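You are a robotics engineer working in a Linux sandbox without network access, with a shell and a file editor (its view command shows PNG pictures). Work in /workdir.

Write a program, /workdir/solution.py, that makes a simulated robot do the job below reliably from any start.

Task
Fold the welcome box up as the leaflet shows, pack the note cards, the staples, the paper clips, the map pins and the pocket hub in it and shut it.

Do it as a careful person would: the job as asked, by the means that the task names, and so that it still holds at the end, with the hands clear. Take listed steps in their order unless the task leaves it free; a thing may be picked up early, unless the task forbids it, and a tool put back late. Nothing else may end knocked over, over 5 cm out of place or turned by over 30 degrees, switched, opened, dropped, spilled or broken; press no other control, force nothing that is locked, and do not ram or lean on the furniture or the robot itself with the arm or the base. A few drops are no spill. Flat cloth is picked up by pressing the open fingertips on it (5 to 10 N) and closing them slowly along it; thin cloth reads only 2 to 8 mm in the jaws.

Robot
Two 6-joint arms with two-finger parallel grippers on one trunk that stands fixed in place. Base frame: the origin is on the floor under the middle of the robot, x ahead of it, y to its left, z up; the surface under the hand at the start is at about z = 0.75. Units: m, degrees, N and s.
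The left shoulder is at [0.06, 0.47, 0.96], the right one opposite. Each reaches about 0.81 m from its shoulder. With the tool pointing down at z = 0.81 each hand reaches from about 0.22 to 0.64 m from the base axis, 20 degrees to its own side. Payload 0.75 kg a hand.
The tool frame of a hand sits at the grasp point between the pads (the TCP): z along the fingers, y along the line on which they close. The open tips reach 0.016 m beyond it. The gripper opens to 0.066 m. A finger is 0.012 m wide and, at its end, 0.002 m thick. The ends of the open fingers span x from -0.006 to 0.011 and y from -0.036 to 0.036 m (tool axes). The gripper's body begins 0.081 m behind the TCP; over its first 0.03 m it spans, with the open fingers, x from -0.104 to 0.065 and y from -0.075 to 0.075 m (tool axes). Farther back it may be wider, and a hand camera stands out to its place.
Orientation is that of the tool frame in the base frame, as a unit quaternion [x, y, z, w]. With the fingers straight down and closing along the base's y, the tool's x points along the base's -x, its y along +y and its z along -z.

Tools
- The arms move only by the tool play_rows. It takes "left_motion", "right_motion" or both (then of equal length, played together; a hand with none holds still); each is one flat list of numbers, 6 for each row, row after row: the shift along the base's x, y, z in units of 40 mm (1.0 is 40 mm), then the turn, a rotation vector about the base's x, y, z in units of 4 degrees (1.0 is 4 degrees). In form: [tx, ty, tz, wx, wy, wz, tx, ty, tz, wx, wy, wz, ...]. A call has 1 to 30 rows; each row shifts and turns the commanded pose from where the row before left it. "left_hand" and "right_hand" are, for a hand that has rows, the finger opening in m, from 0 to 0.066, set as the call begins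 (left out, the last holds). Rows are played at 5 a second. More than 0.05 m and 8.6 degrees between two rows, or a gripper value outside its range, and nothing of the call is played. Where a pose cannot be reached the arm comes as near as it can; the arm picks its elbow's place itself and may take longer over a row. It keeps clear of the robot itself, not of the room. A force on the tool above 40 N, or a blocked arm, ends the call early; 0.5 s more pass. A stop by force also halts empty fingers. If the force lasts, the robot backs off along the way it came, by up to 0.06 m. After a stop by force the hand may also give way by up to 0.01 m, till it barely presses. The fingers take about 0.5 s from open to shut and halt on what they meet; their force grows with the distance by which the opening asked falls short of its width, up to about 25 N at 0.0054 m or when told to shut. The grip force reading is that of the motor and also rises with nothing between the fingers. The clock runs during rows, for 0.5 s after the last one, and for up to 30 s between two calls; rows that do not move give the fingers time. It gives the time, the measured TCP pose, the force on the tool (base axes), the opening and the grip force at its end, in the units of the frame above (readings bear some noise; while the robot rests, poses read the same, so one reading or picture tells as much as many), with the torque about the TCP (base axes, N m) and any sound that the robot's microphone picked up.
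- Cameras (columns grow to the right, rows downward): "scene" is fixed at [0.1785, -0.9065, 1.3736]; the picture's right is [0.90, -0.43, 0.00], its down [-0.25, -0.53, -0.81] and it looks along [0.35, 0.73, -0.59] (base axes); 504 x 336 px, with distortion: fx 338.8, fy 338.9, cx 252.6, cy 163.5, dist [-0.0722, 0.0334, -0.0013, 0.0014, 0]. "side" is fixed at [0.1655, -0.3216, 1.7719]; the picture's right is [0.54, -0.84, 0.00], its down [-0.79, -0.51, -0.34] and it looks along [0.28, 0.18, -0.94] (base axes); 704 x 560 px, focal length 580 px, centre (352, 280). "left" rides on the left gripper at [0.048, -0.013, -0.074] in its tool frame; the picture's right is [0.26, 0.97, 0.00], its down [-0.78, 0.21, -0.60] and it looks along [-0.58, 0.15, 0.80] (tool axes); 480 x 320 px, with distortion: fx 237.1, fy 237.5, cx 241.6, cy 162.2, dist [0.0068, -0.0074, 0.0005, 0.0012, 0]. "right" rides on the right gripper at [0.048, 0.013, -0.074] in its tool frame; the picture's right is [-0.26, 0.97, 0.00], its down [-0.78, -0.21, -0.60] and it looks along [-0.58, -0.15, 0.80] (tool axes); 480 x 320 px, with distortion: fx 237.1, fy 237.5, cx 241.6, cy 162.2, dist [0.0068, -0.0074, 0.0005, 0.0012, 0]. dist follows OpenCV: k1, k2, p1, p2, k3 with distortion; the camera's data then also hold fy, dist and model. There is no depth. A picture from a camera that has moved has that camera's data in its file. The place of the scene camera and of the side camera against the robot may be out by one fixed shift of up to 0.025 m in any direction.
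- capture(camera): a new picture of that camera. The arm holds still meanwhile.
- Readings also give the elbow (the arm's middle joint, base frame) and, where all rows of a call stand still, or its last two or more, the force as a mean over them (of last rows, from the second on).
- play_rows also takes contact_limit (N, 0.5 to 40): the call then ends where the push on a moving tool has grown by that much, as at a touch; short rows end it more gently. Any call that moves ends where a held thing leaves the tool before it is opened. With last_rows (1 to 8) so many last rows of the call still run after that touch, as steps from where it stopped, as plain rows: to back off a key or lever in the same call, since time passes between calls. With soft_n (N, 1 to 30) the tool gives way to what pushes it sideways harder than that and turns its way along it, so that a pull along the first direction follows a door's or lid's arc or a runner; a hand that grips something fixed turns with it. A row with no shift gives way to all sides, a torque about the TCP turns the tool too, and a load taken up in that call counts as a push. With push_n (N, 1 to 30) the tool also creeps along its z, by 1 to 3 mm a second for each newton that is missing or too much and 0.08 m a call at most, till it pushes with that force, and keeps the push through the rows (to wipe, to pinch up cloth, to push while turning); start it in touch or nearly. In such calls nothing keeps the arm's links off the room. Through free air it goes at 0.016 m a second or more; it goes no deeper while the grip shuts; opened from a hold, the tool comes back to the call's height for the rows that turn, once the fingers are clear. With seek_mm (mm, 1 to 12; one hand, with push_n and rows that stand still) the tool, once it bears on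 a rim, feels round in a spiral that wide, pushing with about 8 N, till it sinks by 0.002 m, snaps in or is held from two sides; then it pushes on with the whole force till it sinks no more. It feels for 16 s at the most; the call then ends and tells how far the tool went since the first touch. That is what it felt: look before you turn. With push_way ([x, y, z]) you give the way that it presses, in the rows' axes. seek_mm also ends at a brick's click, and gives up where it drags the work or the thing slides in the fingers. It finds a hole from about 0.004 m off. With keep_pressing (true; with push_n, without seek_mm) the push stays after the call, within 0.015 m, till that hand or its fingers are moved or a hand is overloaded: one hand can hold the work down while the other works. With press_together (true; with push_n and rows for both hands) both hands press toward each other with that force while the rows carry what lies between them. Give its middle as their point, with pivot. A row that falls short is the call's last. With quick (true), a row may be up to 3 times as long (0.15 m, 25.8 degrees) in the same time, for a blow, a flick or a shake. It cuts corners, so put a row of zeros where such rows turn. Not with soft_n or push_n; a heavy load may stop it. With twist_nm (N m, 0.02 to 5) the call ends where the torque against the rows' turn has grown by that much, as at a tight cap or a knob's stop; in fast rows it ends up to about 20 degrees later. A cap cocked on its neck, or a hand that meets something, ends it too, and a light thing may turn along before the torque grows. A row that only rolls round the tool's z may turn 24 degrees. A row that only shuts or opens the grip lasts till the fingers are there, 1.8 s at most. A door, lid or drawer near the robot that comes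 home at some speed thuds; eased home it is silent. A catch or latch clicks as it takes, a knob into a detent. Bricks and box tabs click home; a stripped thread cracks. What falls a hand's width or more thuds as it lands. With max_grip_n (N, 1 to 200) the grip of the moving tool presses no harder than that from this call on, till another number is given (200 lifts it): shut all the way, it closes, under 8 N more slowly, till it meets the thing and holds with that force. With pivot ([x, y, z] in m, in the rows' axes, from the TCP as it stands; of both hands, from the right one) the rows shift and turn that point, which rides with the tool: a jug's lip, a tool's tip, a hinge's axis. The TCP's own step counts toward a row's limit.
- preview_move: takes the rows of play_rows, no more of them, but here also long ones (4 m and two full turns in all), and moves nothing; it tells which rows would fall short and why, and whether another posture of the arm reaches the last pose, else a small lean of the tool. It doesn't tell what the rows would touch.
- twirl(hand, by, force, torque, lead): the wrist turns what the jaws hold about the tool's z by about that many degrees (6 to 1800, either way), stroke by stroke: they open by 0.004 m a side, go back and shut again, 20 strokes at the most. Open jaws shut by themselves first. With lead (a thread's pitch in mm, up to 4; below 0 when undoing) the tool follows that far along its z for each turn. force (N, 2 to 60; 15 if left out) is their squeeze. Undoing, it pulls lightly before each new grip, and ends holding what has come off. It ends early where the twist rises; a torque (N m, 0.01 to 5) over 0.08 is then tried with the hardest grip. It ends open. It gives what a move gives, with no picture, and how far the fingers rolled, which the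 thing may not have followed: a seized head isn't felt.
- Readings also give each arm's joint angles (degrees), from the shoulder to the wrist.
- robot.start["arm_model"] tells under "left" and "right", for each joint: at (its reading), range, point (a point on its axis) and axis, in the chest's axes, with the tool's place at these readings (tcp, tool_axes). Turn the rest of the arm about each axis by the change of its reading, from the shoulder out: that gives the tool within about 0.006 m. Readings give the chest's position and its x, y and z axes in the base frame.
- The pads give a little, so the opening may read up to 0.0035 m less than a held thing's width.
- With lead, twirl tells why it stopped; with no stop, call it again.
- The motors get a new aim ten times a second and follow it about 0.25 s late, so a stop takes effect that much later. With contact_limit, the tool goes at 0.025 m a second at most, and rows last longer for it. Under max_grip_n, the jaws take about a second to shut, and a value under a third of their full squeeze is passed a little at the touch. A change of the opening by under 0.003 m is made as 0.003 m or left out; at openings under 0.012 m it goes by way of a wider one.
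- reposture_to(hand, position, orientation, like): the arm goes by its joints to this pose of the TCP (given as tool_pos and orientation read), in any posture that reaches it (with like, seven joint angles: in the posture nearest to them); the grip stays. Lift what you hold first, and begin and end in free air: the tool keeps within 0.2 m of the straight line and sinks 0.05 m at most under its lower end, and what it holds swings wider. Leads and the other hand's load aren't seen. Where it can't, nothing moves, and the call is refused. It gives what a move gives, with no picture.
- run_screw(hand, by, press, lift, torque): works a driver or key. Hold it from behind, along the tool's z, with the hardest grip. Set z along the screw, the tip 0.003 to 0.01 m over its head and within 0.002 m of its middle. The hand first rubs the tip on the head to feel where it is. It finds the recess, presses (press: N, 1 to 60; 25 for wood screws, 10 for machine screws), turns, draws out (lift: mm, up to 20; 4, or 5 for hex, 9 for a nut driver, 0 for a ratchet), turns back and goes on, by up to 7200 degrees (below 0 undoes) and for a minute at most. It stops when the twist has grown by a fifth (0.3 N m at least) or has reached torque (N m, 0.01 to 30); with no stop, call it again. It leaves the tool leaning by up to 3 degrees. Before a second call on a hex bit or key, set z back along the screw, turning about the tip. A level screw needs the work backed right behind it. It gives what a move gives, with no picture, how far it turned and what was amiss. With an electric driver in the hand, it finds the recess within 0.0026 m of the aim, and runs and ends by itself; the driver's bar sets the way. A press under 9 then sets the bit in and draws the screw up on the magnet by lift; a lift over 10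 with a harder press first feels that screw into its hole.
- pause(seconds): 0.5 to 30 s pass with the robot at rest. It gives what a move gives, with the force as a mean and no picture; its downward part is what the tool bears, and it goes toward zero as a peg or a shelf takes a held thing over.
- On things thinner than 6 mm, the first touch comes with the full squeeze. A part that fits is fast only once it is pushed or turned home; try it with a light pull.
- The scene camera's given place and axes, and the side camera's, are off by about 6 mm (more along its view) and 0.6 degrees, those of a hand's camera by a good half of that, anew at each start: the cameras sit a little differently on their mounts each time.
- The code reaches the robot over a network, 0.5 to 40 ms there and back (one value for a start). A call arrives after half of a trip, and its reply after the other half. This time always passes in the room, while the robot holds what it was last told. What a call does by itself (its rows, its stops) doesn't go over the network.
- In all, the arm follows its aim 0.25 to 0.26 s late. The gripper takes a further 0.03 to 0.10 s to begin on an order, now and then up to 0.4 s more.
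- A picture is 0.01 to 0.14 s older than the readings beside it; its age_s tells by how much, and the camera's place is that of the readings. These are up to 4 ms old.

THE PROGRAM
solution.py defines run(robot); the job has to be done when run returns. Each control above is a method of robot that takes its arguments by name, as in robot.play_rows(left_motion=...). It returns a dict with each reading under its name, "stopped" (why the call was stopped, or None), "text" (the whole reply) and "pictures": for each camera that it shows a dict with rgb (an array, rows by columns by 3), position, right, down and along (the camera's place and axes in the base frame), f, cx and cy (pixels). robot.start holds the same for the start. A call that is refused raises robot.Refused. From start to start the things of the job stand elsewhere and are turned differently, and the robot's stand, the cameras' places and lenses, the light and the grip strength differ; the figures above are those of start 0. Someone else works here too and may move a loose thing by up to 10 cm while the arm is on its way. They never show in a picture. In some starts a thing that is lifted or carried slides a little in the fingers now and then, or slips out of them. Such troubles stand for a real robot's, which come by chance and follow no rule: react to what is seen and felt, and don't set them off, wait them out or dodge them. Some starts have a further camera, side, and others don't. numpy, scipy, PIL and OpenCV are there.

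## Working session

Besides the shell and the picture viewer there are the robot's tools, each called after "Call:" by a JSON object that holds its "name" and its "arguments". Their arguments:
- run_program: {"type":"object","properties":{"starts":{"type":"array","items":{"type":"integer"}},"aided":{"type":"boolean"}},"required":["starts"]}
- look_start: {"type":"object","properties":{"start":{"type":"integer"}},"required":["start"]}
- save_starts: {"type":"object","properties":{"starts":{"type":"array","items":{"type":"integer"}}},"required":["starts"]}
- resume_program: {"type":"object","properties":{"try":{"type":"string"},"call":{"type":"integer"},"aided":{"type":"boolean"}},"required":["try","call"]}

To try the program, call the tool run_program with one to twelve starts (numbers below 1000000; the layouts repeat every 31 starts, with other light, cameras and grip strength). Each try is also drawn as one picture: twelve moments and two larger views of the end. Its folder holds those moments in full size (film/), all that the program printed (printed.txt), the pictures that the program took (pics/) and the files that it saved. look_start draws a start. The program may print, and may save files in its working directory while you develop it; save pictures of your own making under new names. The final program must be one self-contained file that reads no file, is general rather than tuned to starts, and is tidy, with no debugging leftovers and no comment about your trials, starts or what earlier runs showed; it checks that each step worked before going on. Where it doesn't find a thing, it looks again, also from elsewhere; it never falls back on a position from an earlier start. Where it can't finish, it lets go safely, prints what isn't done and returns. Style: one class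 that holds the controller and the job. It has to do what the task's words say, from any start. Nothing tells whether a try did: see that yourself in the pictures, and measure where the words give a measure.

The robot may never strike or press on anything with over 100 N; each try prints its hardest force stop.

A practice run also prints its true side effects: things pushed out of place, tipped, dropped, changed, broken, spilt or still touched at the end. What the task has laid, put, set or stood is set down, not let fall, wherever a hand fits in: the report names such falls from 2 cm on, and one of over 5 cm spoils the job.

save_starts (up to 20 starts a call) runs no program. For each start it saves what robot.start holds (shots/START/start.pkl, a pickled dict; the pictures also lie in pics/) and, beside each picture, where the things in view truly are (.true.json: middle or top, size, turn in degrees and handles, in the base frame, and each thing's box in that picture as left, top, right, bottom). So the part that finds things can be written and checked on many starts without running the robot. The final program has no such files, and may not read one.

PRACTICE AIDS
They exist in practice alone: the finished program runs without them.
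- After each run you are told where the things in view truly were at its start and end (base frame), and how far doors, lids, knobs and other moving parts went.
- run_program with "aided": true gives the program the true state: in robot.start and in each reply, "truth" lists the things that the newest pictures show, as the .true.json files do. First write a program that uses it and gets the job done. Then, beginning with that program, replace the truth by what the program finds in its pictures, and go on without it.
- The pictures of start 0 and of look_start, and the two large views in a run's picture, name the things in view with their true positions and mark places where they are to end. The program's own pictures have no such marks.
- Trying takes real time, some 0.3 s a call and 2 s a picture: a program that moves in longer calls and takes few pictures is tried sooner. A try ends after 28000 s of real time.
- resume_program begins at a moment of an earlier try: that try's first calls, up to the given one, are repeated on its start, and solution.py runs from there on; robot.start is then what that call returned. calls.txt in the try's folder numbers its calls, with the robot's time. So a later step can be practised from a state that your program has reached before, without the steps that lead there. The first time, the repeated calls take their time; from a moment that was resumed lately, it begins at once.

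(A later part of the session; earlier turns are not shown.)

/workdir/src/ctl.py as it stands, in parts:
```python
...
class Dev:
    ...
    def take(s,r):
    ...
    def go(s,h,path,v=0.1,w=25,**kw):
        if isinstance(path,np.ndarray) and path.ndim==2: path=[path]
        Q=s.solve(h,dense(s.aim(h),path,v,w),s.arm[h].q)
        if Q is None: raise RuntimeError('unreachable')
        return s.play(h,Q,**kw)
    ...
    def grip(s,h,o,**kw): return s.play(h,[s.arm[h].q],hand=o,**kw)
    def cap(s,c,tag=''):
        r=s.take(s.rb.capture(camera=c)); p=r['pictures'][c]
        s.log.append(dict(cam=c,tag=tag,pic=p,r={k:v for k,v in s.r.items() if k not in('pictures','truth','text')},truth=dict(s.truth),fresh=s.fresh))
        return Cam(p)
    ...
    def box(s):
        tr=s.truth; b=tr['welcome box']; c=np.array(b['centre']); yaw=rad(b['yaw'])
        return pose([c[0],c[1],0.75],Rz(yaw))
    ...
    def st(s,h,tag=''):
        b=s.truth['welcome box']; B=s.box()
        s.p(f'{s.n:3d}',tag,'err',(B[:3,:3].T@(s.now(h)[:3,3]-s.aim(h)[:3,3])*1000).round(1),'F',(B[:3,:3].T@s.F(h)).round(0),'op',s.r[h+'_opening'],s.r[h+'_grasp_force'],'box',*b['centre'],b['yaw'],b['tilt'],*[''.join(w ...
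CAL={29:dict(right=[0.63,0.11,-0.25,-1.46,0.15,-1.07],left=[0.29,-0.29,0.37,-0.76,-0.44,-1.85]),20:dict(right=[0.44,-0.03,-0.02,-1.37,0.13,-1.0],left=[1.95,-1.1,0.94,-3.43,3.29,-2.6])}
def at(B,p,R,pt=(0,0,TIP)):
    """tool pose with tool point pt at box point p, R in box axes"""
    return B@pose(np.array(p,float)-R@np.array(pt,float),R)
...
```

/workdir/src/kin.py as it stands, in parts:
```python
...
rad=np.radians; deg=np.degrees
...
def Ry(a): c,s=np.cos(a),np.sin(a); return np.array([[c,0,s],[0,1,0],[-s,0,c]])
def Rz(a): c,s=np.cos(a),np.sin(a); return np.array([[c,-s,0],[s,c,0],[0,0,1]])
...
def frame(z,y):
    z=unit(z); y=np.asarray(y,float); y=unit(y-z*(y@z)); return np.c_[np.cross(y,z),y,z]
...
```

```bash
cd /workdir && ls -la . src runs && cat src/kin.py
```

```text
.:
total 64
drwxr-xr-x  8 agent agent  4096 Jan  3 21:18 .
drwxr-xr-x 22 root  root   4096 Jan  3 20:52 ..
drwxr-xr-x  2 agent agent  4096 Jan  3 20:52 pics
drwxr-xr-x 13 agent agent  4096 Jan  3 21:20 runs
drwxr-xr-x 33 agent agent  4096 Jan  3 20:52 shots
-rw-r--r--  1 agent agent   946 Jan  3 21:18 show.py
-rw-r--r--  1 agent agent 10633 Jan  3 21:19 solution.py
drwxr-xr-x  2 agent agent  4096 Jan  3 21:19 src
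drwxr-xr-x  3 agent agent  4096 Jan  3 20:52 start0
-rw-r--r--  1 agent agent  1565 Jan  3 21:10 t1.py
-rw-r--r--  1 agent agent  1787 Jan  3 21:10 t2.py
-rw-r--r--  1 agent agent   707 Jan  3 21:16 t3.py
drwxr-xr-x  2 agent agent  4096 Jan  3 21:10 v

runs:
total 52
drwxr-xr-x 13 agent agent 4096 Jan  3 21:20 .
drwxr-xr-x  8 agent agent 4096 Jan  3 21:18 ..
drwxr-xr-x  2 agent agent 4096 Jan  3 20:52 003_start20
drwxr-xr-x  4 agent agent 4096 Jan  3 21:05 004_start20
drwxr-xr-x  4 agent agent 4096 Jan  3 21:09 005_start20
drwxr-xr-x  4 agent agent 4096 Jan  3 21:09 005_start29
drwxr-xr-x  4 agent agent 4096 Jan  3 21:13 006_start29
drwxr-xr-x  4 agent agent 4096 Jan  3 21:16 007_start20
drwxr-xr-x  4 agent agent 4096 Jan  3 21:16 007_start45
drwxr-xr-x  4 agent agent 4096 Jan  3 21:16 007_start8
drwxr-xr-x  4 agent agent 4096 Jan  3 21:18 008_start29
drwxr-xr-x  4 agent agent 4096 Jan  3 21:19 009_start29
drwxr-xr-x  4 agent agent 4096 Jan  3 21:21 010_start29

src:
total 48
drwxr-xr-x 2 agent agent 4096 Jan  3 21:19 .
drwxr-xr-x 8 agent agent 4096 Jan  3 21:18 ..
-rw-r--r-- 1 agent agent 6625 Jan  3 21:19 ctl.py
-rw-r--r-- 1 agent agent 2612 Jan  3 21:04 dev.py
-rw-r--r-- 1 agent agent 1122 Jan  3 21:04 e1.py
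-rw-r--r-- 1 agent agent 1404 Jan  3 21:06 e2.py
-rw-r--r-- 1 agent agent 1329 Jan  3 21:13 e3.py
-rw-r--r-- 1 agent agent 1065 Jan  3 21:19 e4.py
-rw-r--r-- 1 agent agent 5446 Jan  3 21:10 flat.py
-rw-r--r-- 1 agent agent 2943 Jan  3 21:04 kin.py
import numpy as np, cv2, time, pickle
from scipy.spatial.transform import Rotation as Rot
np.set_printoptions(precision=4,suppress=True,linewidth=200)
rad=np.radians; deg=np.degrees
SHOULDER={'left':np.array([0.06,0.47,0.96]),'right':np.array([0.06,-0.47,0.96])}
SIGN={'left':np.array([-1,1,1,-1,1,-1.]),'right':np.ones(6)}
QLO=rad([-175,-104,2,-175,-105,-175]); QHI=rad([175,70,178,175,126,175])
def Rx(a): c,s=np.cos(a),np.sin(a); return np.array([[1,0,0],[0,c,-s],[0,s,c]])
def Ry(a): c,s=np.cos(a),np.sin(a); return np.array([[c,0,s],[0,1,0],[-s,0,c]])
def Rz(a): c,s=np.cos(a),np.sin(a); return np.array([[c,-s,0],[s,c,0],[0,0,1]])
def pose(p,R=np.eye(3)):
    T=np.eye(4); T[:3,:3]=R; T[:3,3]=p; return T
def inv(T): return pose(-T[:3,:3].T@T[:3,3],T[:3,:3].T)
def unit(v): v=np.asarray(v,float); return v/np.linalg.norm(v)
def app(T,p): return np.asarray(p,float)@T[:3,:3].T+T[:3,3]
def frame(z,y):
    z=unit(z); y=np.asarray(y,float); y=unit(y-z*(y@z)); return np.c_[np.cross(y,z),y,z]
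def links(h,q):
    T=pose(SHOULDER[h],Rz(q[0])); out=[T]
    for p,R in (([0,0,0],Ry(q[1])),([0.05955,0,0.3],Ry(q[2])),([0,0,0.2],Rz(q[3])),([0,0,0.1],Ry(q[4])),([0,0,0.1998],Rz(q[5]))):
        T=T@pose(p,R); out.append(T)
    return out
def fk(h,q): return links(h,q)[-1]
def ik(h,T,near=None):
    w=T[:3,3]-0.1998*T[:3,2]-SHOULDER[h]
    q1=np.arctan2(w[1],w[0]); r=np.hypot(w[0],w[1]); d=np.linalg.norm(w)
    a=np.hypot(0.05955,0.3); b=0.3; off=np.arctan2(0.05955,0.3)
    c=(d*d-a*a-b*b)/(2*a*b)
    if abs(c)>1: return None
    e=np.arccos(c)
    q2=np.arctan2(r,w[2])-np.arctan2(b*np.sin(e),a+b*np.cos(e))-off; q3=e+off
    M=(Rz(q1)@Ry(q2+q3)).T@T[:3,:3]
    q5=np.arccos(np.clip(M[2,2],-1,1)); q4=np.arctan2(M[1,2],M[0,2]); q6=np.arctan2(M[2,1],-M[2,0])
    q=np.array([q1,q2,q3,q4,q5,q6])
    if near is not None:
        alt=q+[0,0,0,np.pi,-2*q5,np.pi]
        c=[near+(x-near+np.pi)%(2*np.pi)-np.pi for x in (q,alt)]
        q=min(c,key=lambda x:np.abs(x-near).sum())
    return q
def margin(q): return -99 if q is None else deg(min((q-QLO).min(),(QHI-q).min()))
def rotvec(R): return Rot.from_matrix(R).as_rotvec()
def rotm(v): return Rot.from_rotvec(v).as_matrix()
def between(A,B,s): return pose(A[:3,3]+(B[:3,3]-A[:3,3])*s,rotm(rotvec(B[:3,:3]@A[:3,:3].T)*s)@A[:3,:3])
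class Cam:
    def __init__(s,p):
        s.rgb=p['rgb']; s.K=np.array([[p['f'],0,p['cx']],[0,p.get('fy',p['f']),p['cy']],[0,0,1.]])
        s.dist=np.array(p.get('dist',np.zeros(5)),float)
        R=Rot.from_matrix(np.c_[p['right'],p['down'],p['along']]).as_matrix()
        s.T=pose(p['position'],R)
    def proj(s,P,T=None):
        c=app(inv(s.T if T is None else T),P); z=np.maximum(c[...,2],1e-3)
        x=c[...,0]/z; y=c[...,1]/z; r2=np.minimum(x*x+y*y,2.0); k1,k2,p1,p2,k3=s.dist
        g=1+r2*(k1+r2*(k2+r2*k3))
        u=x*g+2*p1*x*y+p2*(r2+2*x*x); v=y*g+p1*(r2+2*y*y)+2*p2*x*y
        return np.stack([u*s.K[0,0]+s.K[0,2],v*s.K[1,1]+s.K[1,2]],-1)
```

```bash
cd /workdir && cat src/ctl.py && cat src/e4.py && cat show.py && cat src/flat.py
```

```text
from types import SimpleNamespace as NS
AX=[2,1,1,2,1,2]
MASS=[(1,0.79,[0.02,0,0.22]),(2,0.32,[0,0,0.105]),(3,0.41,[0,0.0,0.05]),(4,0.12,[0,0,0.047]),(5,0.6,[-0.012,0,-0.11])]
def torques(h,q):
    L=links(h,q); t=np.zeros(6)
    for i,m,c in MASS:
        p=app(L[i],c)
        for j in range(i+1):
            r=p-L[j][:3,3]; a=L[j][:3,AX[j]]; t[j]+=9.81*m*(r[0]*a[1]-r[1]*a[0])
    return t
DOWN=frame([0,0,-1],[0,1,0]); TIP=0.016
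BODY=np.array([(x,y,z) for x in(-.022,.028) for y in(-.075,.075) for z in(-.075,-.11)]+[(x,y,z) for x,z in((-.115,-.085),(-.125,-.12),(-.06,-.17),(.03,-.17)) for y in(-.025,.025)]+[(.065,y,-.078) for y in(-.025,.025)])
KNOWN=('taken','stopped','text','t','truth','pictures','chest position','chest axes','arm_model')
def dense(A,path,v,w):
    out=[]
    for B in path:
        n=int(np.ceil(max(np.linalg.norm(B[:3,3]-A[:3,3])/(v/5),deg(np.linalg.norm(rotvec(B[:3,:3]@A[:3,:3].T)))/(w/5),1e-6)))
        out+=[between(A,B,(i+1)/n) for i in range(n)]; A=B
    return out
PIV={'right side':(0.1015,0),'left side':(-0.1015,0),'front wall':(0,-0.0816),'back wall':(0,0.0816)}
class Dev:
    def __init__(s,robot,cal,state=None):
        s.rb=robot; s.r=robot.start; s.log=[]; s.truth={}; s.n=-1; s.out=[]; s.states={}
        s.take(robot.start); s.arm={}
        if state:
            st=pickle.load(open(state[0],'rb'))[state[1]]; s.arm=st['arm']; s.n=st['n']; s.truth={**st['truth'],**s.truth}; return
        for h in('left','right'):
            a=s.arm[h]=NS(off=rad(np.array(cal[h])),play=np.zeros(6),open=0.066)
            p=np.array(s.r[h+'_tool_pos'])+[0,0,0.03]
            s.take(robot.reposture_to(hand=h,position=list(map(float,p)),orientation=[0,1,0,0])); a.cmd=pose(p,DOWN); a.q=s.q(h)+a.off
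    def p(s,*a): s.out.append(' '.join(str(x) for x in a))
    def mark(s,name):
        import copy
        s.states[name]=copy.deepcopy(dict(arm=s.arm,n=s.n,truth=s.truth)); s.p('MARK',name,s.n)
    def take(s,r):
        s.n+=1
        if 'left_tool_pos' in r: s.r=r
        s.fresh=set()
        for t in r.get('truth') or []:
            k=t['name'].replace('welcome box ',''); s.truth[k]=t; s.fresh.add(k)
        if r.get('stopped'): s.p('STOP',r['stopped'])
        for k in r:
            if k not in KNOWN and not k.startswith(('left_','right_')) and 'allow a turn' not in k: s.p('  NOTE',k,':',r[k])
        return r
    def meas(s,h): return pose(s.r[h+'_tool_pos'],Rot.from_quat(s.r[h+'_orientation']).as_matrix())
    def q(s,h): return rad(np.array(s.r[h+'_joint angles'])[[0,1,3,4,5,6]])*SIGN[h]
    def now(s,h): q=s.q(h); return fk(h,q+s.arm[h].off)@inv(fk(h,q))@s.meas(h)
    def aim(s,h): return fk(h,s.arm[h].q)
    def F(s,h): return np.array(s.r[h+'_ft_force'])
    def solve(s,h,P,q):
        Q=[]
        for T in P:
            q2=ik(h,T,q)
            if margin(q2)<1 or np.abs(q2-q).max()>rad(25): return None
            q=q2; Q.append(q)
        return Q
    def go(s,h,path,v=0.1,w=25,**kw):
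        if isinstance(path,np.ndarray) and path.ndim==2: path=[path]
        Q=s.solve(h,dense(s.aim(h),path,v,w),s.arm[h].q)
        if Q is None: raise RuntimeError('unreachable')
        return s.play(h,Q,**kw)
    def play(s,h,Q,hand=None,**kw):
        a=s.arm[h]
        low=min(app(fk(h,q),BODY)[:,2].min() for q in Q)
        if low<(0.757 if h=='right' else 0.785): raise RuntimeError(f'low {low}')
        for i in range(0,len(Q),30):
            rows=[]
            for q in Q[i:i+30]:
                a.play=np.clip(a.play+(q-a.q)/rad(0.15),-1,1); a.q=q; t=torques(h,q)
                d=np.array([.25,.1,.22,.1,.13,.25])+np.array([0,.095,.07,0,0,0])*abs(t)
                B=fk(h,q-a.off+rad(d*a.play-np.array([0,.16,.18,1,.6,0])*t)); A=a.cmd
                rows+=list((B[:3,3]-A[:3,3])/0.04)+list(deg(rotvec(B[:3,:3]@A[:3,:3].T))/4); a.cmd=B
            k={h+'_motion':[float(x) for x in rows]}
            if hand is not None: k[h+'_hand']=a.open=float(hand)
            r=s.take(s.rb.play_rows(**k,**kw))
            if r['stopped']: raise RuntimeError(r['stopped'])
            if np.linalg.norm(s.now(h)[:3,3]-s.aim(h)[:3,3])>0.03: s.p(r['text']); raise RuntimeError('lost')
        return r
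    def travel(s,h,T,z=0.9,**kw):
        A=s.aim(h); A2=A.copy(); A2[2,3]=max(z,A[2,3]); T2=T.copy(); T2[2,3]=max(z,T[2,3])
        Q=s.solve(h,dense(A,[A2],0.15,30),s.arm[h].q); q0=Q[-1]; q1=ik(h,T2)
        n=int(max(np.abs(q1-q0).max()/rad(6),np.abs(q1-q0)[[0,3,4,5]].sum()/rad(7),np.linalg.norm(T2[:3,3]-A2[:3,3])/0.025))+1
        for i in range(n):
            f=(i+1)/n; q=q0+(q1-q0)*f; X=fk(h,q); X[2,3]=max(X[2,3],min(A2[2,3],T2[2,3])); Q.append(ik(h,X,q))
        Q+=s.solve(h,dense(T2,[T],0.1,30),q1)
        return s.play(h,Q+Q[-1:],**kw)
    def grip(s,h,o,**kw): return s.play(h,[s.arm[h].q],hand=o,**kw)
    def cap(s,c,tag=''):
        r=s.take(s.rb.capture(camera=c)); p=r['pictures'][c]
        s.log.append(dict(cam=c,tag=tag,pic=p,r={k:v for k,v in s.r.items() if k not in('pictures','truth','text')},truth=dict(s.truth),fresh=s.fresh))
        return Cam(p)
    def save(s):
        pickle.dump(s.log,open('log.pkl','wb')); pickle.dump(s.states,open('states.pkl','wb')); open('out.txt','w').write('\n'.join(s.out)+'\n')
    def box(s):
        tr=s.truth; b=tr['welcome box']; c=np.array(b['centre']); yaw=rad(b['yaw'])
        return pose([c[0],c[1],0.75],Rz(yaw))
    def watch(s,h,pc,tgt):
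        CT=np.array([[-0.2572,-0.7743,-0.5782,0.0478],[0.9664,-0.2074,-0.152,0.0124],[-0.0022,-0.5978,0.8016,-0.0744],[0,0,0,1]])
        l=unit(np.array(tgt)-pc); y=unit(np.cross([0,0,1],l)); R=frame(l,y)@Ry(rad(24))
        T=pose(np.array(pc)-R@CT[:3,3],R); s.travel(h,T,z=0.95)
    def st(s,h,tag=''):
        b=s.truth['welcome box']; B=s.box()
        s.p(f'{s.n:3d}',tag,'err',(B[:3,:3].T@(s.now(h)[:3,3]-s.aim(h)[:3,3])*1000).round(1),'F',(B[:3,:3].T@s.F(h)).round(0),'op',s.r[h+'_opening'],s.r[h+'_grasp_force'],'box',*b['centre'],b['yaw'],b['tilt'],*[''.join(w[0] for w in k.split())+('=' if k in s.fresh else '~')+str(round(t['now'])) for k,t in s.truth.items() if abs(t.get('now',0))>0.5])
CAL={29:dict(right=[0.63,0.11,-0.25,-1.46,0.15,-1.07],left=[0.29,-0.29,0.37,-0.76,-0.44,-1.85]),20:dict(right=[0.44,-0.03,-0.02,-1.37,0.13,-1.0],left=[1.95,-1.1,0.94,-3.43,3.29,-2.6])}
def at(B,p,R,pt=(0,0,TIP)):
    """tool pose with tool point pt at box point p, R in box axes"""
    return B@pose(np.array(p,float)-R@np.array(pt,float),R)
def run(robot):
    import traceback
    t0=time.time(); d=make(robot)
    try: job(d)
    except Exception: d.p(traceback.format_exc()[-600:])
    d.p('real',round(time.time()-t0)); d.save()
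def make(robot): return Dev(robot,CAL[29],('/workdir/runs/009_start29/states.pkl','above'))
def job(d):
    h='right'
    R=frame([0,0,-1],[-1,0,0])@Rz(np.pi)
    sg=np.sign(R[0,1])
    for N,t0,w,xa,t1 in [(4,-3.5,25,20),(8,-3.5,25,20),(8,-3.5,25,35),(8,-4,25,35),(14,-3.5,25,35)][:0]+[(4,-3.5,25,.089,20),(8,-3.5,25,.089,20),(4,-3.8,25,.096,20),(8,-3.8,25,.096,20),(8,-3.8,25,.096,35),(14,-3.8,25,.096,35)]:
        B=d.box(); op=0.149-xa
        def P(xa,za,op,tilt): return at(B,[xa,0,za],Ry(-rad(tilt))@R,(0,-sg*op/2,TIP))
        d.p('trial',N,t0,w,xa,t1)
        d.go(h,P(xa-0.003,0.02,op+.006,t0),hand=op+0.006,max_grip_n=N)
        d.go(h,P(xa-0.003,0.001,op+.006,t0),v=0.04); d.st(h,'down')
        d.go(h,[P(xa,0.001,op,t0)]*3,hand=0.03,max_grip_n=N); d.st(h,'close')
        d.go(h,[P(xa,0.0,op-0.003,t) for t in np.linspace(t0,t1,6)[1:]],w=w*2); d.st(h,f'tilt')
        d.go(h,[d.aim(h)]*4); d.st(h,f'wait')
        if t1>30: d.cap('left'); d.cap(h)
        d.go(h,P(xa-0.01,0.03,op,t1),hand=0.066); d.st(h,'up')
        d.go(h,P(xa-0.003,0.06,op,t0))
import sys,glob,pickle,cv2,numpy as np
runs=sorted(glob.glob('runs/*')); a=sys.argv[1:]
run=[r for r in runs if a[0] in r][-1] if a and a[0]!='-' else runs[-1]
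print(run); print(open(run+'/out.txt').read())
L=pickle.load(open(run+'/log.pkl','rb'))
if len(a)>1: L=[e for e in L if e['cam'] in a[1]]
ims=[]; cv2.imwrite('v/a.png',np.zeros((8,8,3),np.uint8))
if not L: sys.exit()
for i,e in enumerate(L):
    im=e['pic']['rgb']
    if e['cam']=='left': im=im[::-1,::-1].copy()
    im=cv2.resize(im,(480,320),interpolation=cv2.INTER_AREA); im=np.clip(im*(230/np.percentile(im,98)),0,255).astype(np.uint8)
    cv2.putText(im,f"{i} {e['cam']} {e['tag']}",(4,16),0,0.55,(255,0,0),2); ims.append(im)
n=3 if len(ims)<=9 else 4
while len(ims)%n: ims.append(ims[0]*0)
im=np.vstack([np.hstack(ims[i:i+n]) for i in range(0,len(ims),n)])
cv2.imwrite('v/a.png',cv2.resize(im,None,fx=1320/im.shape[1],fy=1320/im.shape[1],interpolation=cv2.INTER_AREA)[...,::-1])
from scipy.optimize import least_squares
TH=0.0028
HALF=[[(0,-0.1835),(0.039,-0.1835)],[(0.041,-0.1868),(0.072,-0.1868)],[(0.074,-0.1835),(0.0954,-0.1835),(0.0987,-0.141)],
 [(0.1045,-0.1395),(0.1374,-0.1395),(0.1475,-0.1187),(0.1475,-0.08)],[(0.149,-0.078),(0.149,0.078)],[(0.1475,0.08),(0.1475,0.113),(0.137,0.132),(0.112,0.132)],
 [(0.1087,0.139),(0.121,0.1494),(0.131,0.1643),(0.137,0.1785),(0.137,0.259),(0.098,0.274)],[(0.0918,0.2835),(0.08,0.321),(0,0.321)]]
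DARK=[((0.039,-0.0765),(0.073,-0.0765),0.0047),((0.1034,-0.131),(0.1034,-0.081),0.0023),((0.1027,0.079),(0.1027,0.129),0.0036)]
CREASE=[((0.1015,-0.075),(0.1015,0.075)),((0,0.0816),(0.097,0.0816)),((0,0.1291),(0.093,0.1291)),((0,0.2823),(0.088,0.2823)),((0.0968,0.14),(0.0968,0.27)),((0.107,0.0782),(0.145,0.0782)),((0.107,-0.0782),(0.145,-0.0782)),((0,-0.0816),(0.034,-0.0816))]
def flat_segments(step=0.015):
    S=[]
    def add(a,b,kind,w,idx):
        a=np.array(a);b=np.array(b);n=max(1,int(round(np.linalg.norm(b-a)/step)))
        t=unit(b-a); nrm=np.array([t[1],-t[0]])
        for sg in (1,-1):
            m=np.array([sg,1])
            for i in range(n):
                S.append((*((a+(b-a)*i/n)*m),*((a+(b-a)*(i+1)/n)*m),*(nrm*m),kind,w,idx))
    k=0
    for ch in HALF:
        for a,b in zip(ch,ch[1:]): add(a,b,0,0,k); k+=1
    for a,b,w in DARK: add(a,b,1,w,k); k+=1
    for a,b in CREASE: add(a,b,2,0.005,k); k+=1
    return np.array(S)
SEG=flat_segments()
def sample(img,uv):
    sh=uv.shape[:-1]; uv=uv.reshape(sh[0],-1,2).astype(np.float32)
    return cv2.remap(img,uv[...,0],uv[...,1],cv2.INTER_LINEAR,borderValue=np.nan).reshape(sh)
from scipy.ndimage import gaussian_filter1d as g1
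def logimg(c,hand=True):
    g=c.rgb.astype(np.float32).mean(2); L=np.log(g+8)
    if hand:
        gb=cv2.GaussianBlur(g,(0,0),1.2)
        dark=(gb<0.3*np.percentile(gb,85)).astype(np.uint8)
        dark=cv2.morphologyEx(dark,cv2.MORPH_OPEN,np.ones((9,9),np.uint8))
        L[cv2.dilate(dark,np.ones((7,7),np.uint8))>0]=np.nan
    return L
def responses(c,L,T,B,rng):
    z=np.full((len(SEG),1),TH)
    A=app(B,np.c_[SEG[:,0:2],z]);E=app(B,np.c_[SEG[:,2:4],z]);M=(A+E)/2
    N=np.c_[SEG[:,4:6],0*z]@B[:3,:3].T
    view=T[:3,3]-M; view/=np.linalg.norm(view,axis=1)[:,None]
    face=(view*N).sum(1)
    dz=np.where(SEG[:,6]==0,np.where(face>0,-TH*0.5,0),np.where(SEG[:,6]==1,0,0))
    for X in (A,E,M): X[:,2]+=dz
    a=c.proj(A,T);e=c.proj(E,T);m=c.proj(M,T)
    t=e-a;n=np.c_[t[:,1],-t[:,0]];n/=np.linalg.norm(n,axis=1)[:,None]+1e-9
    sc=((c.proj(M+N*0.001,T)-m)*n).sum(1); n*=np.sign(sc)[:,None]; sc=np.abs(sc)*1000
    o=np.arange(-rng-6,rng+6.01,0.5); s=np.linspace(-0.45,0.45,9)
    uv=m[:,None,None]+o[None,:,None,None]*n[:,None,None]+s[None,None,:,None]*t[:,None,None]
    p=sample(L,uv).mean(2)
    R=np.zeros_like(p)
    k=SEG[:,6]
    R[k==0]=-g1(p[k==0],1.6,axis=1,order=1,truncate=3)*8
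    R[k==1]=g1(p[k==1],3,axis=1,order=2,truncate=3.5)*25
    R[k==2]=g1(p[k==2]-np.nanmean(L),4,axis=1,order=2,truncate=3)*60
    R[k==1]=g1(p[k==1]-np.nanmean(L),3,axis=1,order=2,truncate=3.5)*25
    R=R[:,12:-12]; o=o[12:-12]
    ok=np.isfinite(R[:,len(o)//2])&(app(inv(T),M)[:,2]>0.03)
    return M,m,n,o,np.nan_to_num(R),ok,face
def peaks(R,o,sig):
    pk=(R[:,1:-1]>R[:,:-2])&(R[:,1:-1]>=R[:,2:])&(R[:,:-2]!=0)&(R[:,2:]!=0)
    W=R[:,1:-1]*pk*np.exp(-0.5*(o[1:-1]/sig)**2)
    i=W.argmax(1)+1; j=np.arange(len(R)); a,b,c=R[j,i-1],R[j,i],R[j,i+1]
    return o[i]+0.25*(a-c)/np.minimum(a-2*b+c,-1e-9),np.where(W.max(1)>0,b,0)
def nudge(T,x): return pose(T[:3,3]+x[:3],rotm(x[3:])@T[:3,:3])
def fit_cam(c,B,T0=None,hand=True,search=True):
    L=logimg(c,hand); T0=c.T if T0 is None else T0; T=T0
    if search:
        M,m,n,o,R,ok,_=responses(c,L,T,B,45)
        R=g1(np.clip(R,0,0.15),2,axis=1); best=-1
        g=np.arange(-32,32.1,1.5); D=np.stack(np.meshgrid(g,g),-1).reshape(-1,2); mc=m-[240,110]
        for ro in rad(np.arange(-7,7.1,1)):
          for sc in (-0.04,-0.02,0,0.02,0.04):
            off=D@n.T+((np.c_[-mc[:,1],mc[:,0]]*ro+mc*sc)*n).sum(1)
            v=R[np.arange(len(R)),np.clip(np.round((off-o[0])*2).astype(int),0,len(o)-1)].sum(1)
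            if v.max()>best: best=v.max(); bo=off[v.argmax()]
        f=lambda x: np.r_[(((c.proj(M,nudge(T0,x))-m)*n).sum(1)-bo)[ok]/3,x[:3]/0.01,x[3:]/0.1]
        x=least_squares(f,np.zeros(6)).x; T=nudge(T0,x)
    else: x=np.zeros(6)
    for rng in (7,5,3,2.5):
        M,m,n,o,R,ok,face=responses(c,L,T,B,rng)
        d,st=peaks(R,o,rng*0.7); ok&=st>0.03
        w=np.minimum(st/0.1,1)*np.where(SEG[:,6]==2,0.7,1)*np.where((SEG[:,6]==0)&(face>0.1),0.4,1)
        for it in range(3):
            e=((c.proj(M,nudge(T0,x))-m)*n).sum(1)-d
            ww=w/np.sqrt(1+(e/(rng*0.25))**2)
            f=lambda x: np.r_[((((c.proj(M,nudge(T0,x))-m)*n).sum(1)-d)*ww)[ok]/0.5,x[:3]/0.015,x[3:]/0.1]
            x=least_squares(f,x,method='lm').x
        T=nudge(T0,x)
    e=((c.proj(M,T)-m)*n).sum(1)-d; ok&=np.abs(e)<1.5
    return T,dict(P=app(inv(B),M)[ok],uv=(m+n*d[:,None])[ok],n=n[ok],w=w[ok],e=e[ok],seg=SEG[ok],face=face[ok])
def draw(c,T,B,z=1):
    im=cv2.resize(c.rgb,None,fx=z,fy=z,interpolation=cv2.INTER_CUBIC).copy()
    for s in SEG:
        P=app(B,[[s[0],s[1],TH],[s[2],s[3],TH]])
        if app(inv(T),P)[:,2].min()<0.03: continue
        p=(((c.proj(P,T)+0.5)*z-0.5)*16).astype(int)
        cv2.line(im,tuple(map(int,p[0])),tuple(map(int,(p[0]+p[1])//2)),(255,0,0),1,cv2.LINE_AA,4)
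    return im
```

```bash
cd /workdir && cat runs/009_start29/out.txt; cat runs/009_start29/calls.txt | cut -c1-150; cat runs/010_start29/out.txt | head -20; ls runs/010_start29 runs/010_start29/film; cat src/e3.py; ls v
```

```text
  NOTE taken : 
  6 above err [-0.3 -0.8 -0.1] F [-0. -1.  2.] op 0.066 0.0 box 0.407 -0.18 0.751 160.0 0
MARK above 6
  7 z 0.01 err [-0.3 -0.5 -0.4] F [-0. -0.  2.] op 0.066 0.1 box 0.407 -0.18 0.751 160.0 0
  8 z 0.005 err [-0.4 -0.8  0.1] F [-0. -1.  1.] op 0.066 0.0 box 0.407 -0.18 0.751 160.0 0
  9 z 0.003 err [-0.3 -0.8  0.3] F [-1. -0.  1.] op 0.066 0.1 box 0.407 -0.18 0.751 160.0 0
 10 z 0.001 err [-0.3 -0.9  2.2] F [-0.  1.  6.] op 0.066 0.1 box 0.407 -0.18 0.751 160.0 0
 11 z -0.001 err [-0.5 -0.9  4.1] F [ 2.  3. 11.] op 0.066 0.2 box 0.407 -0.18 0.751 160.0 0
  NOTE taken : 
  NOTE taken : 
 14 close err [ 1.3 -1.1  4. ] F [ 4.  4. 13.] op 0.0592 11.8 box 0.406 -0.179 0.751 160.0 0
 15 tilt 2 err [ 2.2 -1.8  3.8] F [ 3.  4. 10.] op 0.0558 4.1 box 0.407 -0.179 0.751 160.0 0 rs=5
 16 tilt 6 err [ 2.2 -2.1  3.8] F [ 4.  6. 10.] op 0.0554 3.7 box 0.407 -0.179 0.751 160.0 0 rs=10
 17 tilt 10 err [ 0.8 -2.4  3.2] F [1. 2. 7.] op 0.0507 0.1 box 0.407 -0.179 0.751 160.0 0
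  NOTE taken : 
  NOTE taken : 
 19 cap err [ 0.8 -2.4  3.2] F [1. 2. 7.] op 0.0507 0.1 box 0.407 -0.179 0.751 160.0 0
 20 tilt 15 err [ 0.7 -2.3  3.2] F [1. 3. 4.] op 0.0507 0.0 box 0.407 -0.179 0.751 160.0 0
 21 tilt 20 err [ 0.7 -2.3  2.9] F [2. 2. 5.] op 0.0507 0.1 box 0.407 -0.179 0.751 160.0 0
 22 tilt 26 err [ 0.7 -2.3  2.9] F [2. 1. 5.] op 0.0507 0.1 box 0.407 -0.179 0.752 160.0 0
 23 tilt 32 err [ 0.8 -1.8  2.6] F [2. 3. 3.] op 0.0507 0.0 box 0.407 -0.179 0.751 160.0 0
  NOTE taken : 
  NOTE taken : 
 25 cap err [ 0.8 -1.8  2.6] F [2. 3. 3.] op 0.0507 0.0 box 0.407 -0.179 0.751 160.0 0
 26 open err [ 3.9 -2.9  6.2] F [ 2.  3. 10.] op 0.0646 0.0 box 0.409 -0.179 0.751 160.0 0
  NOTE taken : 
  NOTE taken : 
 29 up err [0.8 0.4 0.5] F [ 0.  1. -2.] op 0.0656 0.0 box 0.41 -0.18 0.752 160.0 0
real 36
1 0.8 s reposture_to
2 1.7 s reposture_to
3 8.2 s play_rows
4 10.6 s play_rows
5 16.3 s play_rows
6 16.4 s capture
7 17.5 s play_rows
8 18.4 s play_rows
9 19.2 s play_rows
10 19.9 s play_rows
11 20.7 s play_rows
12 20.7 s capture
13 20.8 s capture
14 22.4 s play_rows
15 23.6 s play_rows
16 24.8 s play_rows
17 26.4 s play_rows
18 26.5 s capture
19 26.5 s capture
20 27.7 s play_rows
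21 28.8 s play_rows
22 30.1 s play_rows
23 31.4 s play_rows
24 31.4 s capture
25 31.5 s capture
26 32.4 s play_rows
27 33.8 s play_rows
28 33.8 s capture
29 33.9 s capture
trial 4 -3.5 25 0.089 20
  8 down err [-0.7 -0.3  3. ] F [-0.  2.  8.] op 0.066 0.0 box 0.407 -0.18 0.751 160.0 0
  9 close err [ 2.7 -0.4  2.3] F [ 6.  4. 10.] op 0.0578 3.8 box 0.407 -0.18 0.751 160.0 0
 10 tilt err [ 0.6 -0.1  0.1] F [2. 3. 2.] op 0.0347 0.0 box 0.41 -0.179 0.752 160.0 0 rs=1
 11 wait err [ 0.4 -0.  -0.1] F [1. 1. 1.] op 0.0289 0.0 box 0.41 -0.179 0.752 160.0 0 rs=1
 12 up err [ 0.8 -0.2 -0.6] F [-0. -0. -2.] op 0.066 0.1 box 0.418 -0.182 0.752 159.0 0 rs=1
trial 8 -3.5 25 0.089 20
 15 down err [-0.1 -2.3  3.3] F [1. 0. 7.] op 0.0656 0.2 box 0.418 -0.182 0.752 159.0 0 rs=1
 16 close err [ 2.9 -1.7  2.3] F [1. 2. 3.] op 0.05 2.3 box 0.42 -0.183 0.752 159.0 0 rs=1
 17 tilt err [-0.3  0.1  0.3] F [1. 3. 2.] op 0.0309 0.1 box 0.424 -0.184 0.752 160.0 0
 18 wait err [-0.3  0.1  0.3] F [1. 3. 1.] op 0.0309 0.0 box 0.424 -0.184 0.752 160.0 0
 19 up err [ 0.7 -0.2  0.2] F [-1.  1. -3.] op 0.066 0.0 box 0.432 -0.186 0.752 160.0 0
trial 4 -3.8 25 0.096 20
 22 down err [ 0.3 -0.5  2.9] F [ 0.  1. 10.] op 0.0598 0.1 box 0.432 -0.186 0.752 160.0 0
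 23 close err [ 4.5 -1.5  2.3] F [3. 0. 5.] op 0.0445 2.8 box 0.432 -0.186 0.751 160.0 0
 24 tilt err [-0.7 -0.2  0.3] F [1. 2. 3.] op 0.0326 0.1 box 0.433 -0.185 0.751 160.0 0
 25 wait err [-0.5 -0.3  0.2] F [2. 4. 1.] op 0.0299 0.1 box 0.433 -0.185 0.752 160.0 0
 26 up err [ 0.8 -1.  -0. ] F [-0. -0. -2.] op 0.066 0.1 box 0.443 -0.187 0.752 160.0 0
trial 8 -3.8 25 0.096 20
 29 down err [-0.5 -0.   2.9] F [1. 3. 9.] op 0.0598 0.3 box 0.443 -0.187 0.752 160.0 0
runs/010_start29:
calls.txt
film
film.png
log.pkl
out.txt
pics
printed.txt
solution.py
states.pkl

runs/010_start29/film:
00_0s.png
01_8s.png
02_16s.png
03_22s.png
04_28s.png
05_34s.png
06_46s.png
07_52s.png
08_58s.png
09_64s.png
10_69s.png
11_71s.png
def run(robot):
    d=Dev(robot); t0=time.time(); out=[]; rng=np.random.default_rng(int(robot.start['left_tool_pos'][0]*1e4))
    D=frame([0,0,-1],[0,1,0])
    for h in('right','left'):
        p=[0.3,0.55 if h=='left' else -0.55,1.05]
        d.take(robot.reposture_to(hand=h,position=p,orientation=[0,1,0,0])); d.cmd[h]=pose(p,D)
    for h in('right','left'):
        sg=1 if h=='right' else -1; home=d.cmd[h].copy(); k=0
        while k<12:
            a=sg*rng.uniform(40,75); r=rng.uniform(0.25,0.7)
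            T=pose(SHOULDER[h]*[1,1,0]+[r*np.cos(rad(a)),r*np.sin(rad(a)),0.88],Rz(rad(a))@Ry(-rad(rng.uniform(-30,50)))@Rx(rad(rng.uniform(-40,40)))@Rz(rng.uniform(-2,2))@D)
            q=ik(h,T)
            if margin(q)<6 or abs(q[4])<0.3: continue
            k+=1; q0=ik(h,d.cmd[h],d.q(h)); n=int(np.abs(q-q0).max()/rad(6))+2
            d.go(h,[fk(h,q0+(q-q0)*(i+1)/n) for i in range(n)])
            s=rng.choice([-1,1],6)
            for sgn in(1,-1):
                d.go(h,[fk(h,q+sgn*s*rad(3.5)*(i+1)/7) for i in range(7)]+[fk(h,q+sgn*s*rad(3.5))]); q=q+sgn*s*rad(3.5)
                out.append((h,q,ik(h,d.meas(h),q),d.q(h),sgn*s,d.F(h),d.r[h+'_moment']))
        d.take(robot.reposture_to(hand=h,position=list(home[:3,3]),orientation=[0,1,0,0]))
    pickle.dump(out,open('log.pkl','wb')); print(time.time()-t0)
a.png
b.png
cal_005_start20.pkl
cal_005_start29.pkl
m0.png
m16.png
m24.png
m8.png
```

View /workdir/start0/pics/000_side.png

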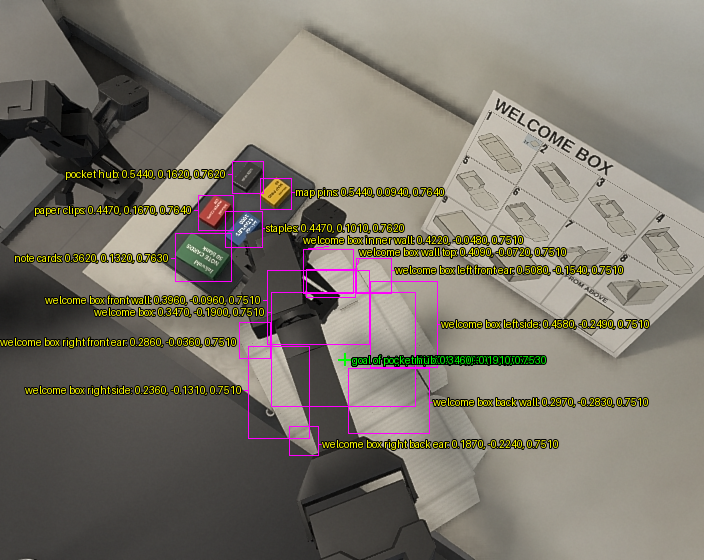

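View /workdir/v/a.png

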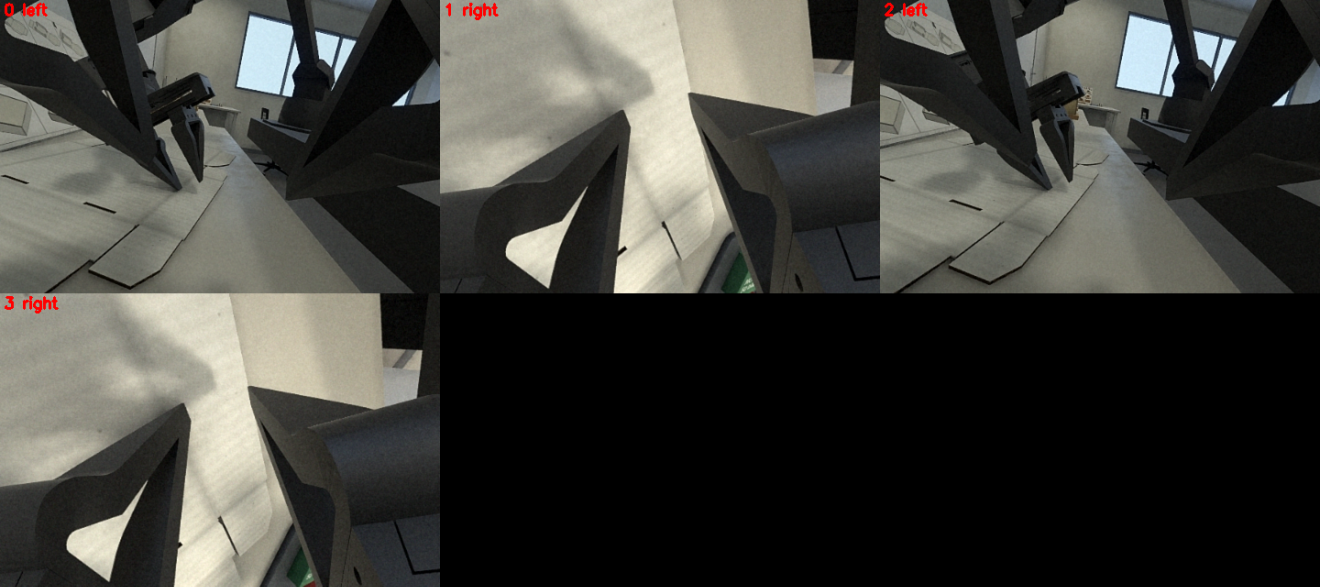

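```bash
cd /workdir && cat > src/e4.py <<'EOF'
def make(robot): return Dev(robot,CAL[29],('/workdir/runs/009_start29/states.pkl','above'))
def job(d):
    h='right'
    R=frame([0,0,-1],[-1,0,0])@Rz(np.pi)
    sg=np.sign(R[0,1])
    B=d.box(); xa=0.089; N=8
    def P(xa,za,op,tilt): return at(B,[xa,0,za],Ry(-rad(tilt))@R,(0,-sg*op/2,TIP))
    d.go(h,P(xa-0.003,0.02,.066,-2),hand=0.066,max_grip_n=N)
    d.go(h,P(xa-0.003,0.002,.066,-2),v=0.04); d.st(h,'down')
    d.go(h,[P(xa,-0.003,0.06,-2)],v=0.02); d.st(h,'press')
    d.grip(h,0.04,max_grip_n=N); d.st(h,'close')
    for t in (2,6,10,15,20,25,30,35,40):
        op=d.r[h+'_opening']
        d.go(h,P(xa,-0.003,op,t),w=8); d.st(h,f'tilt {t}')
        if t in(10,25,40): d.cap('left'); d.cap(h)
        if d.r[h+'_opening']<0.045: break
    d.grip(h,0.066); d.st(h,'open')
    d.go(h,P(xa-0.01,0.04,0.066,t)); d.st(h,'up'); d.cap('left')
    d.take(d.rb.pause(seconds=5)); d.st(h,'wait')
EOF
cat src/kin.py src/ctl.py src/e4.py > solution.py
```

```text
(no output)
```

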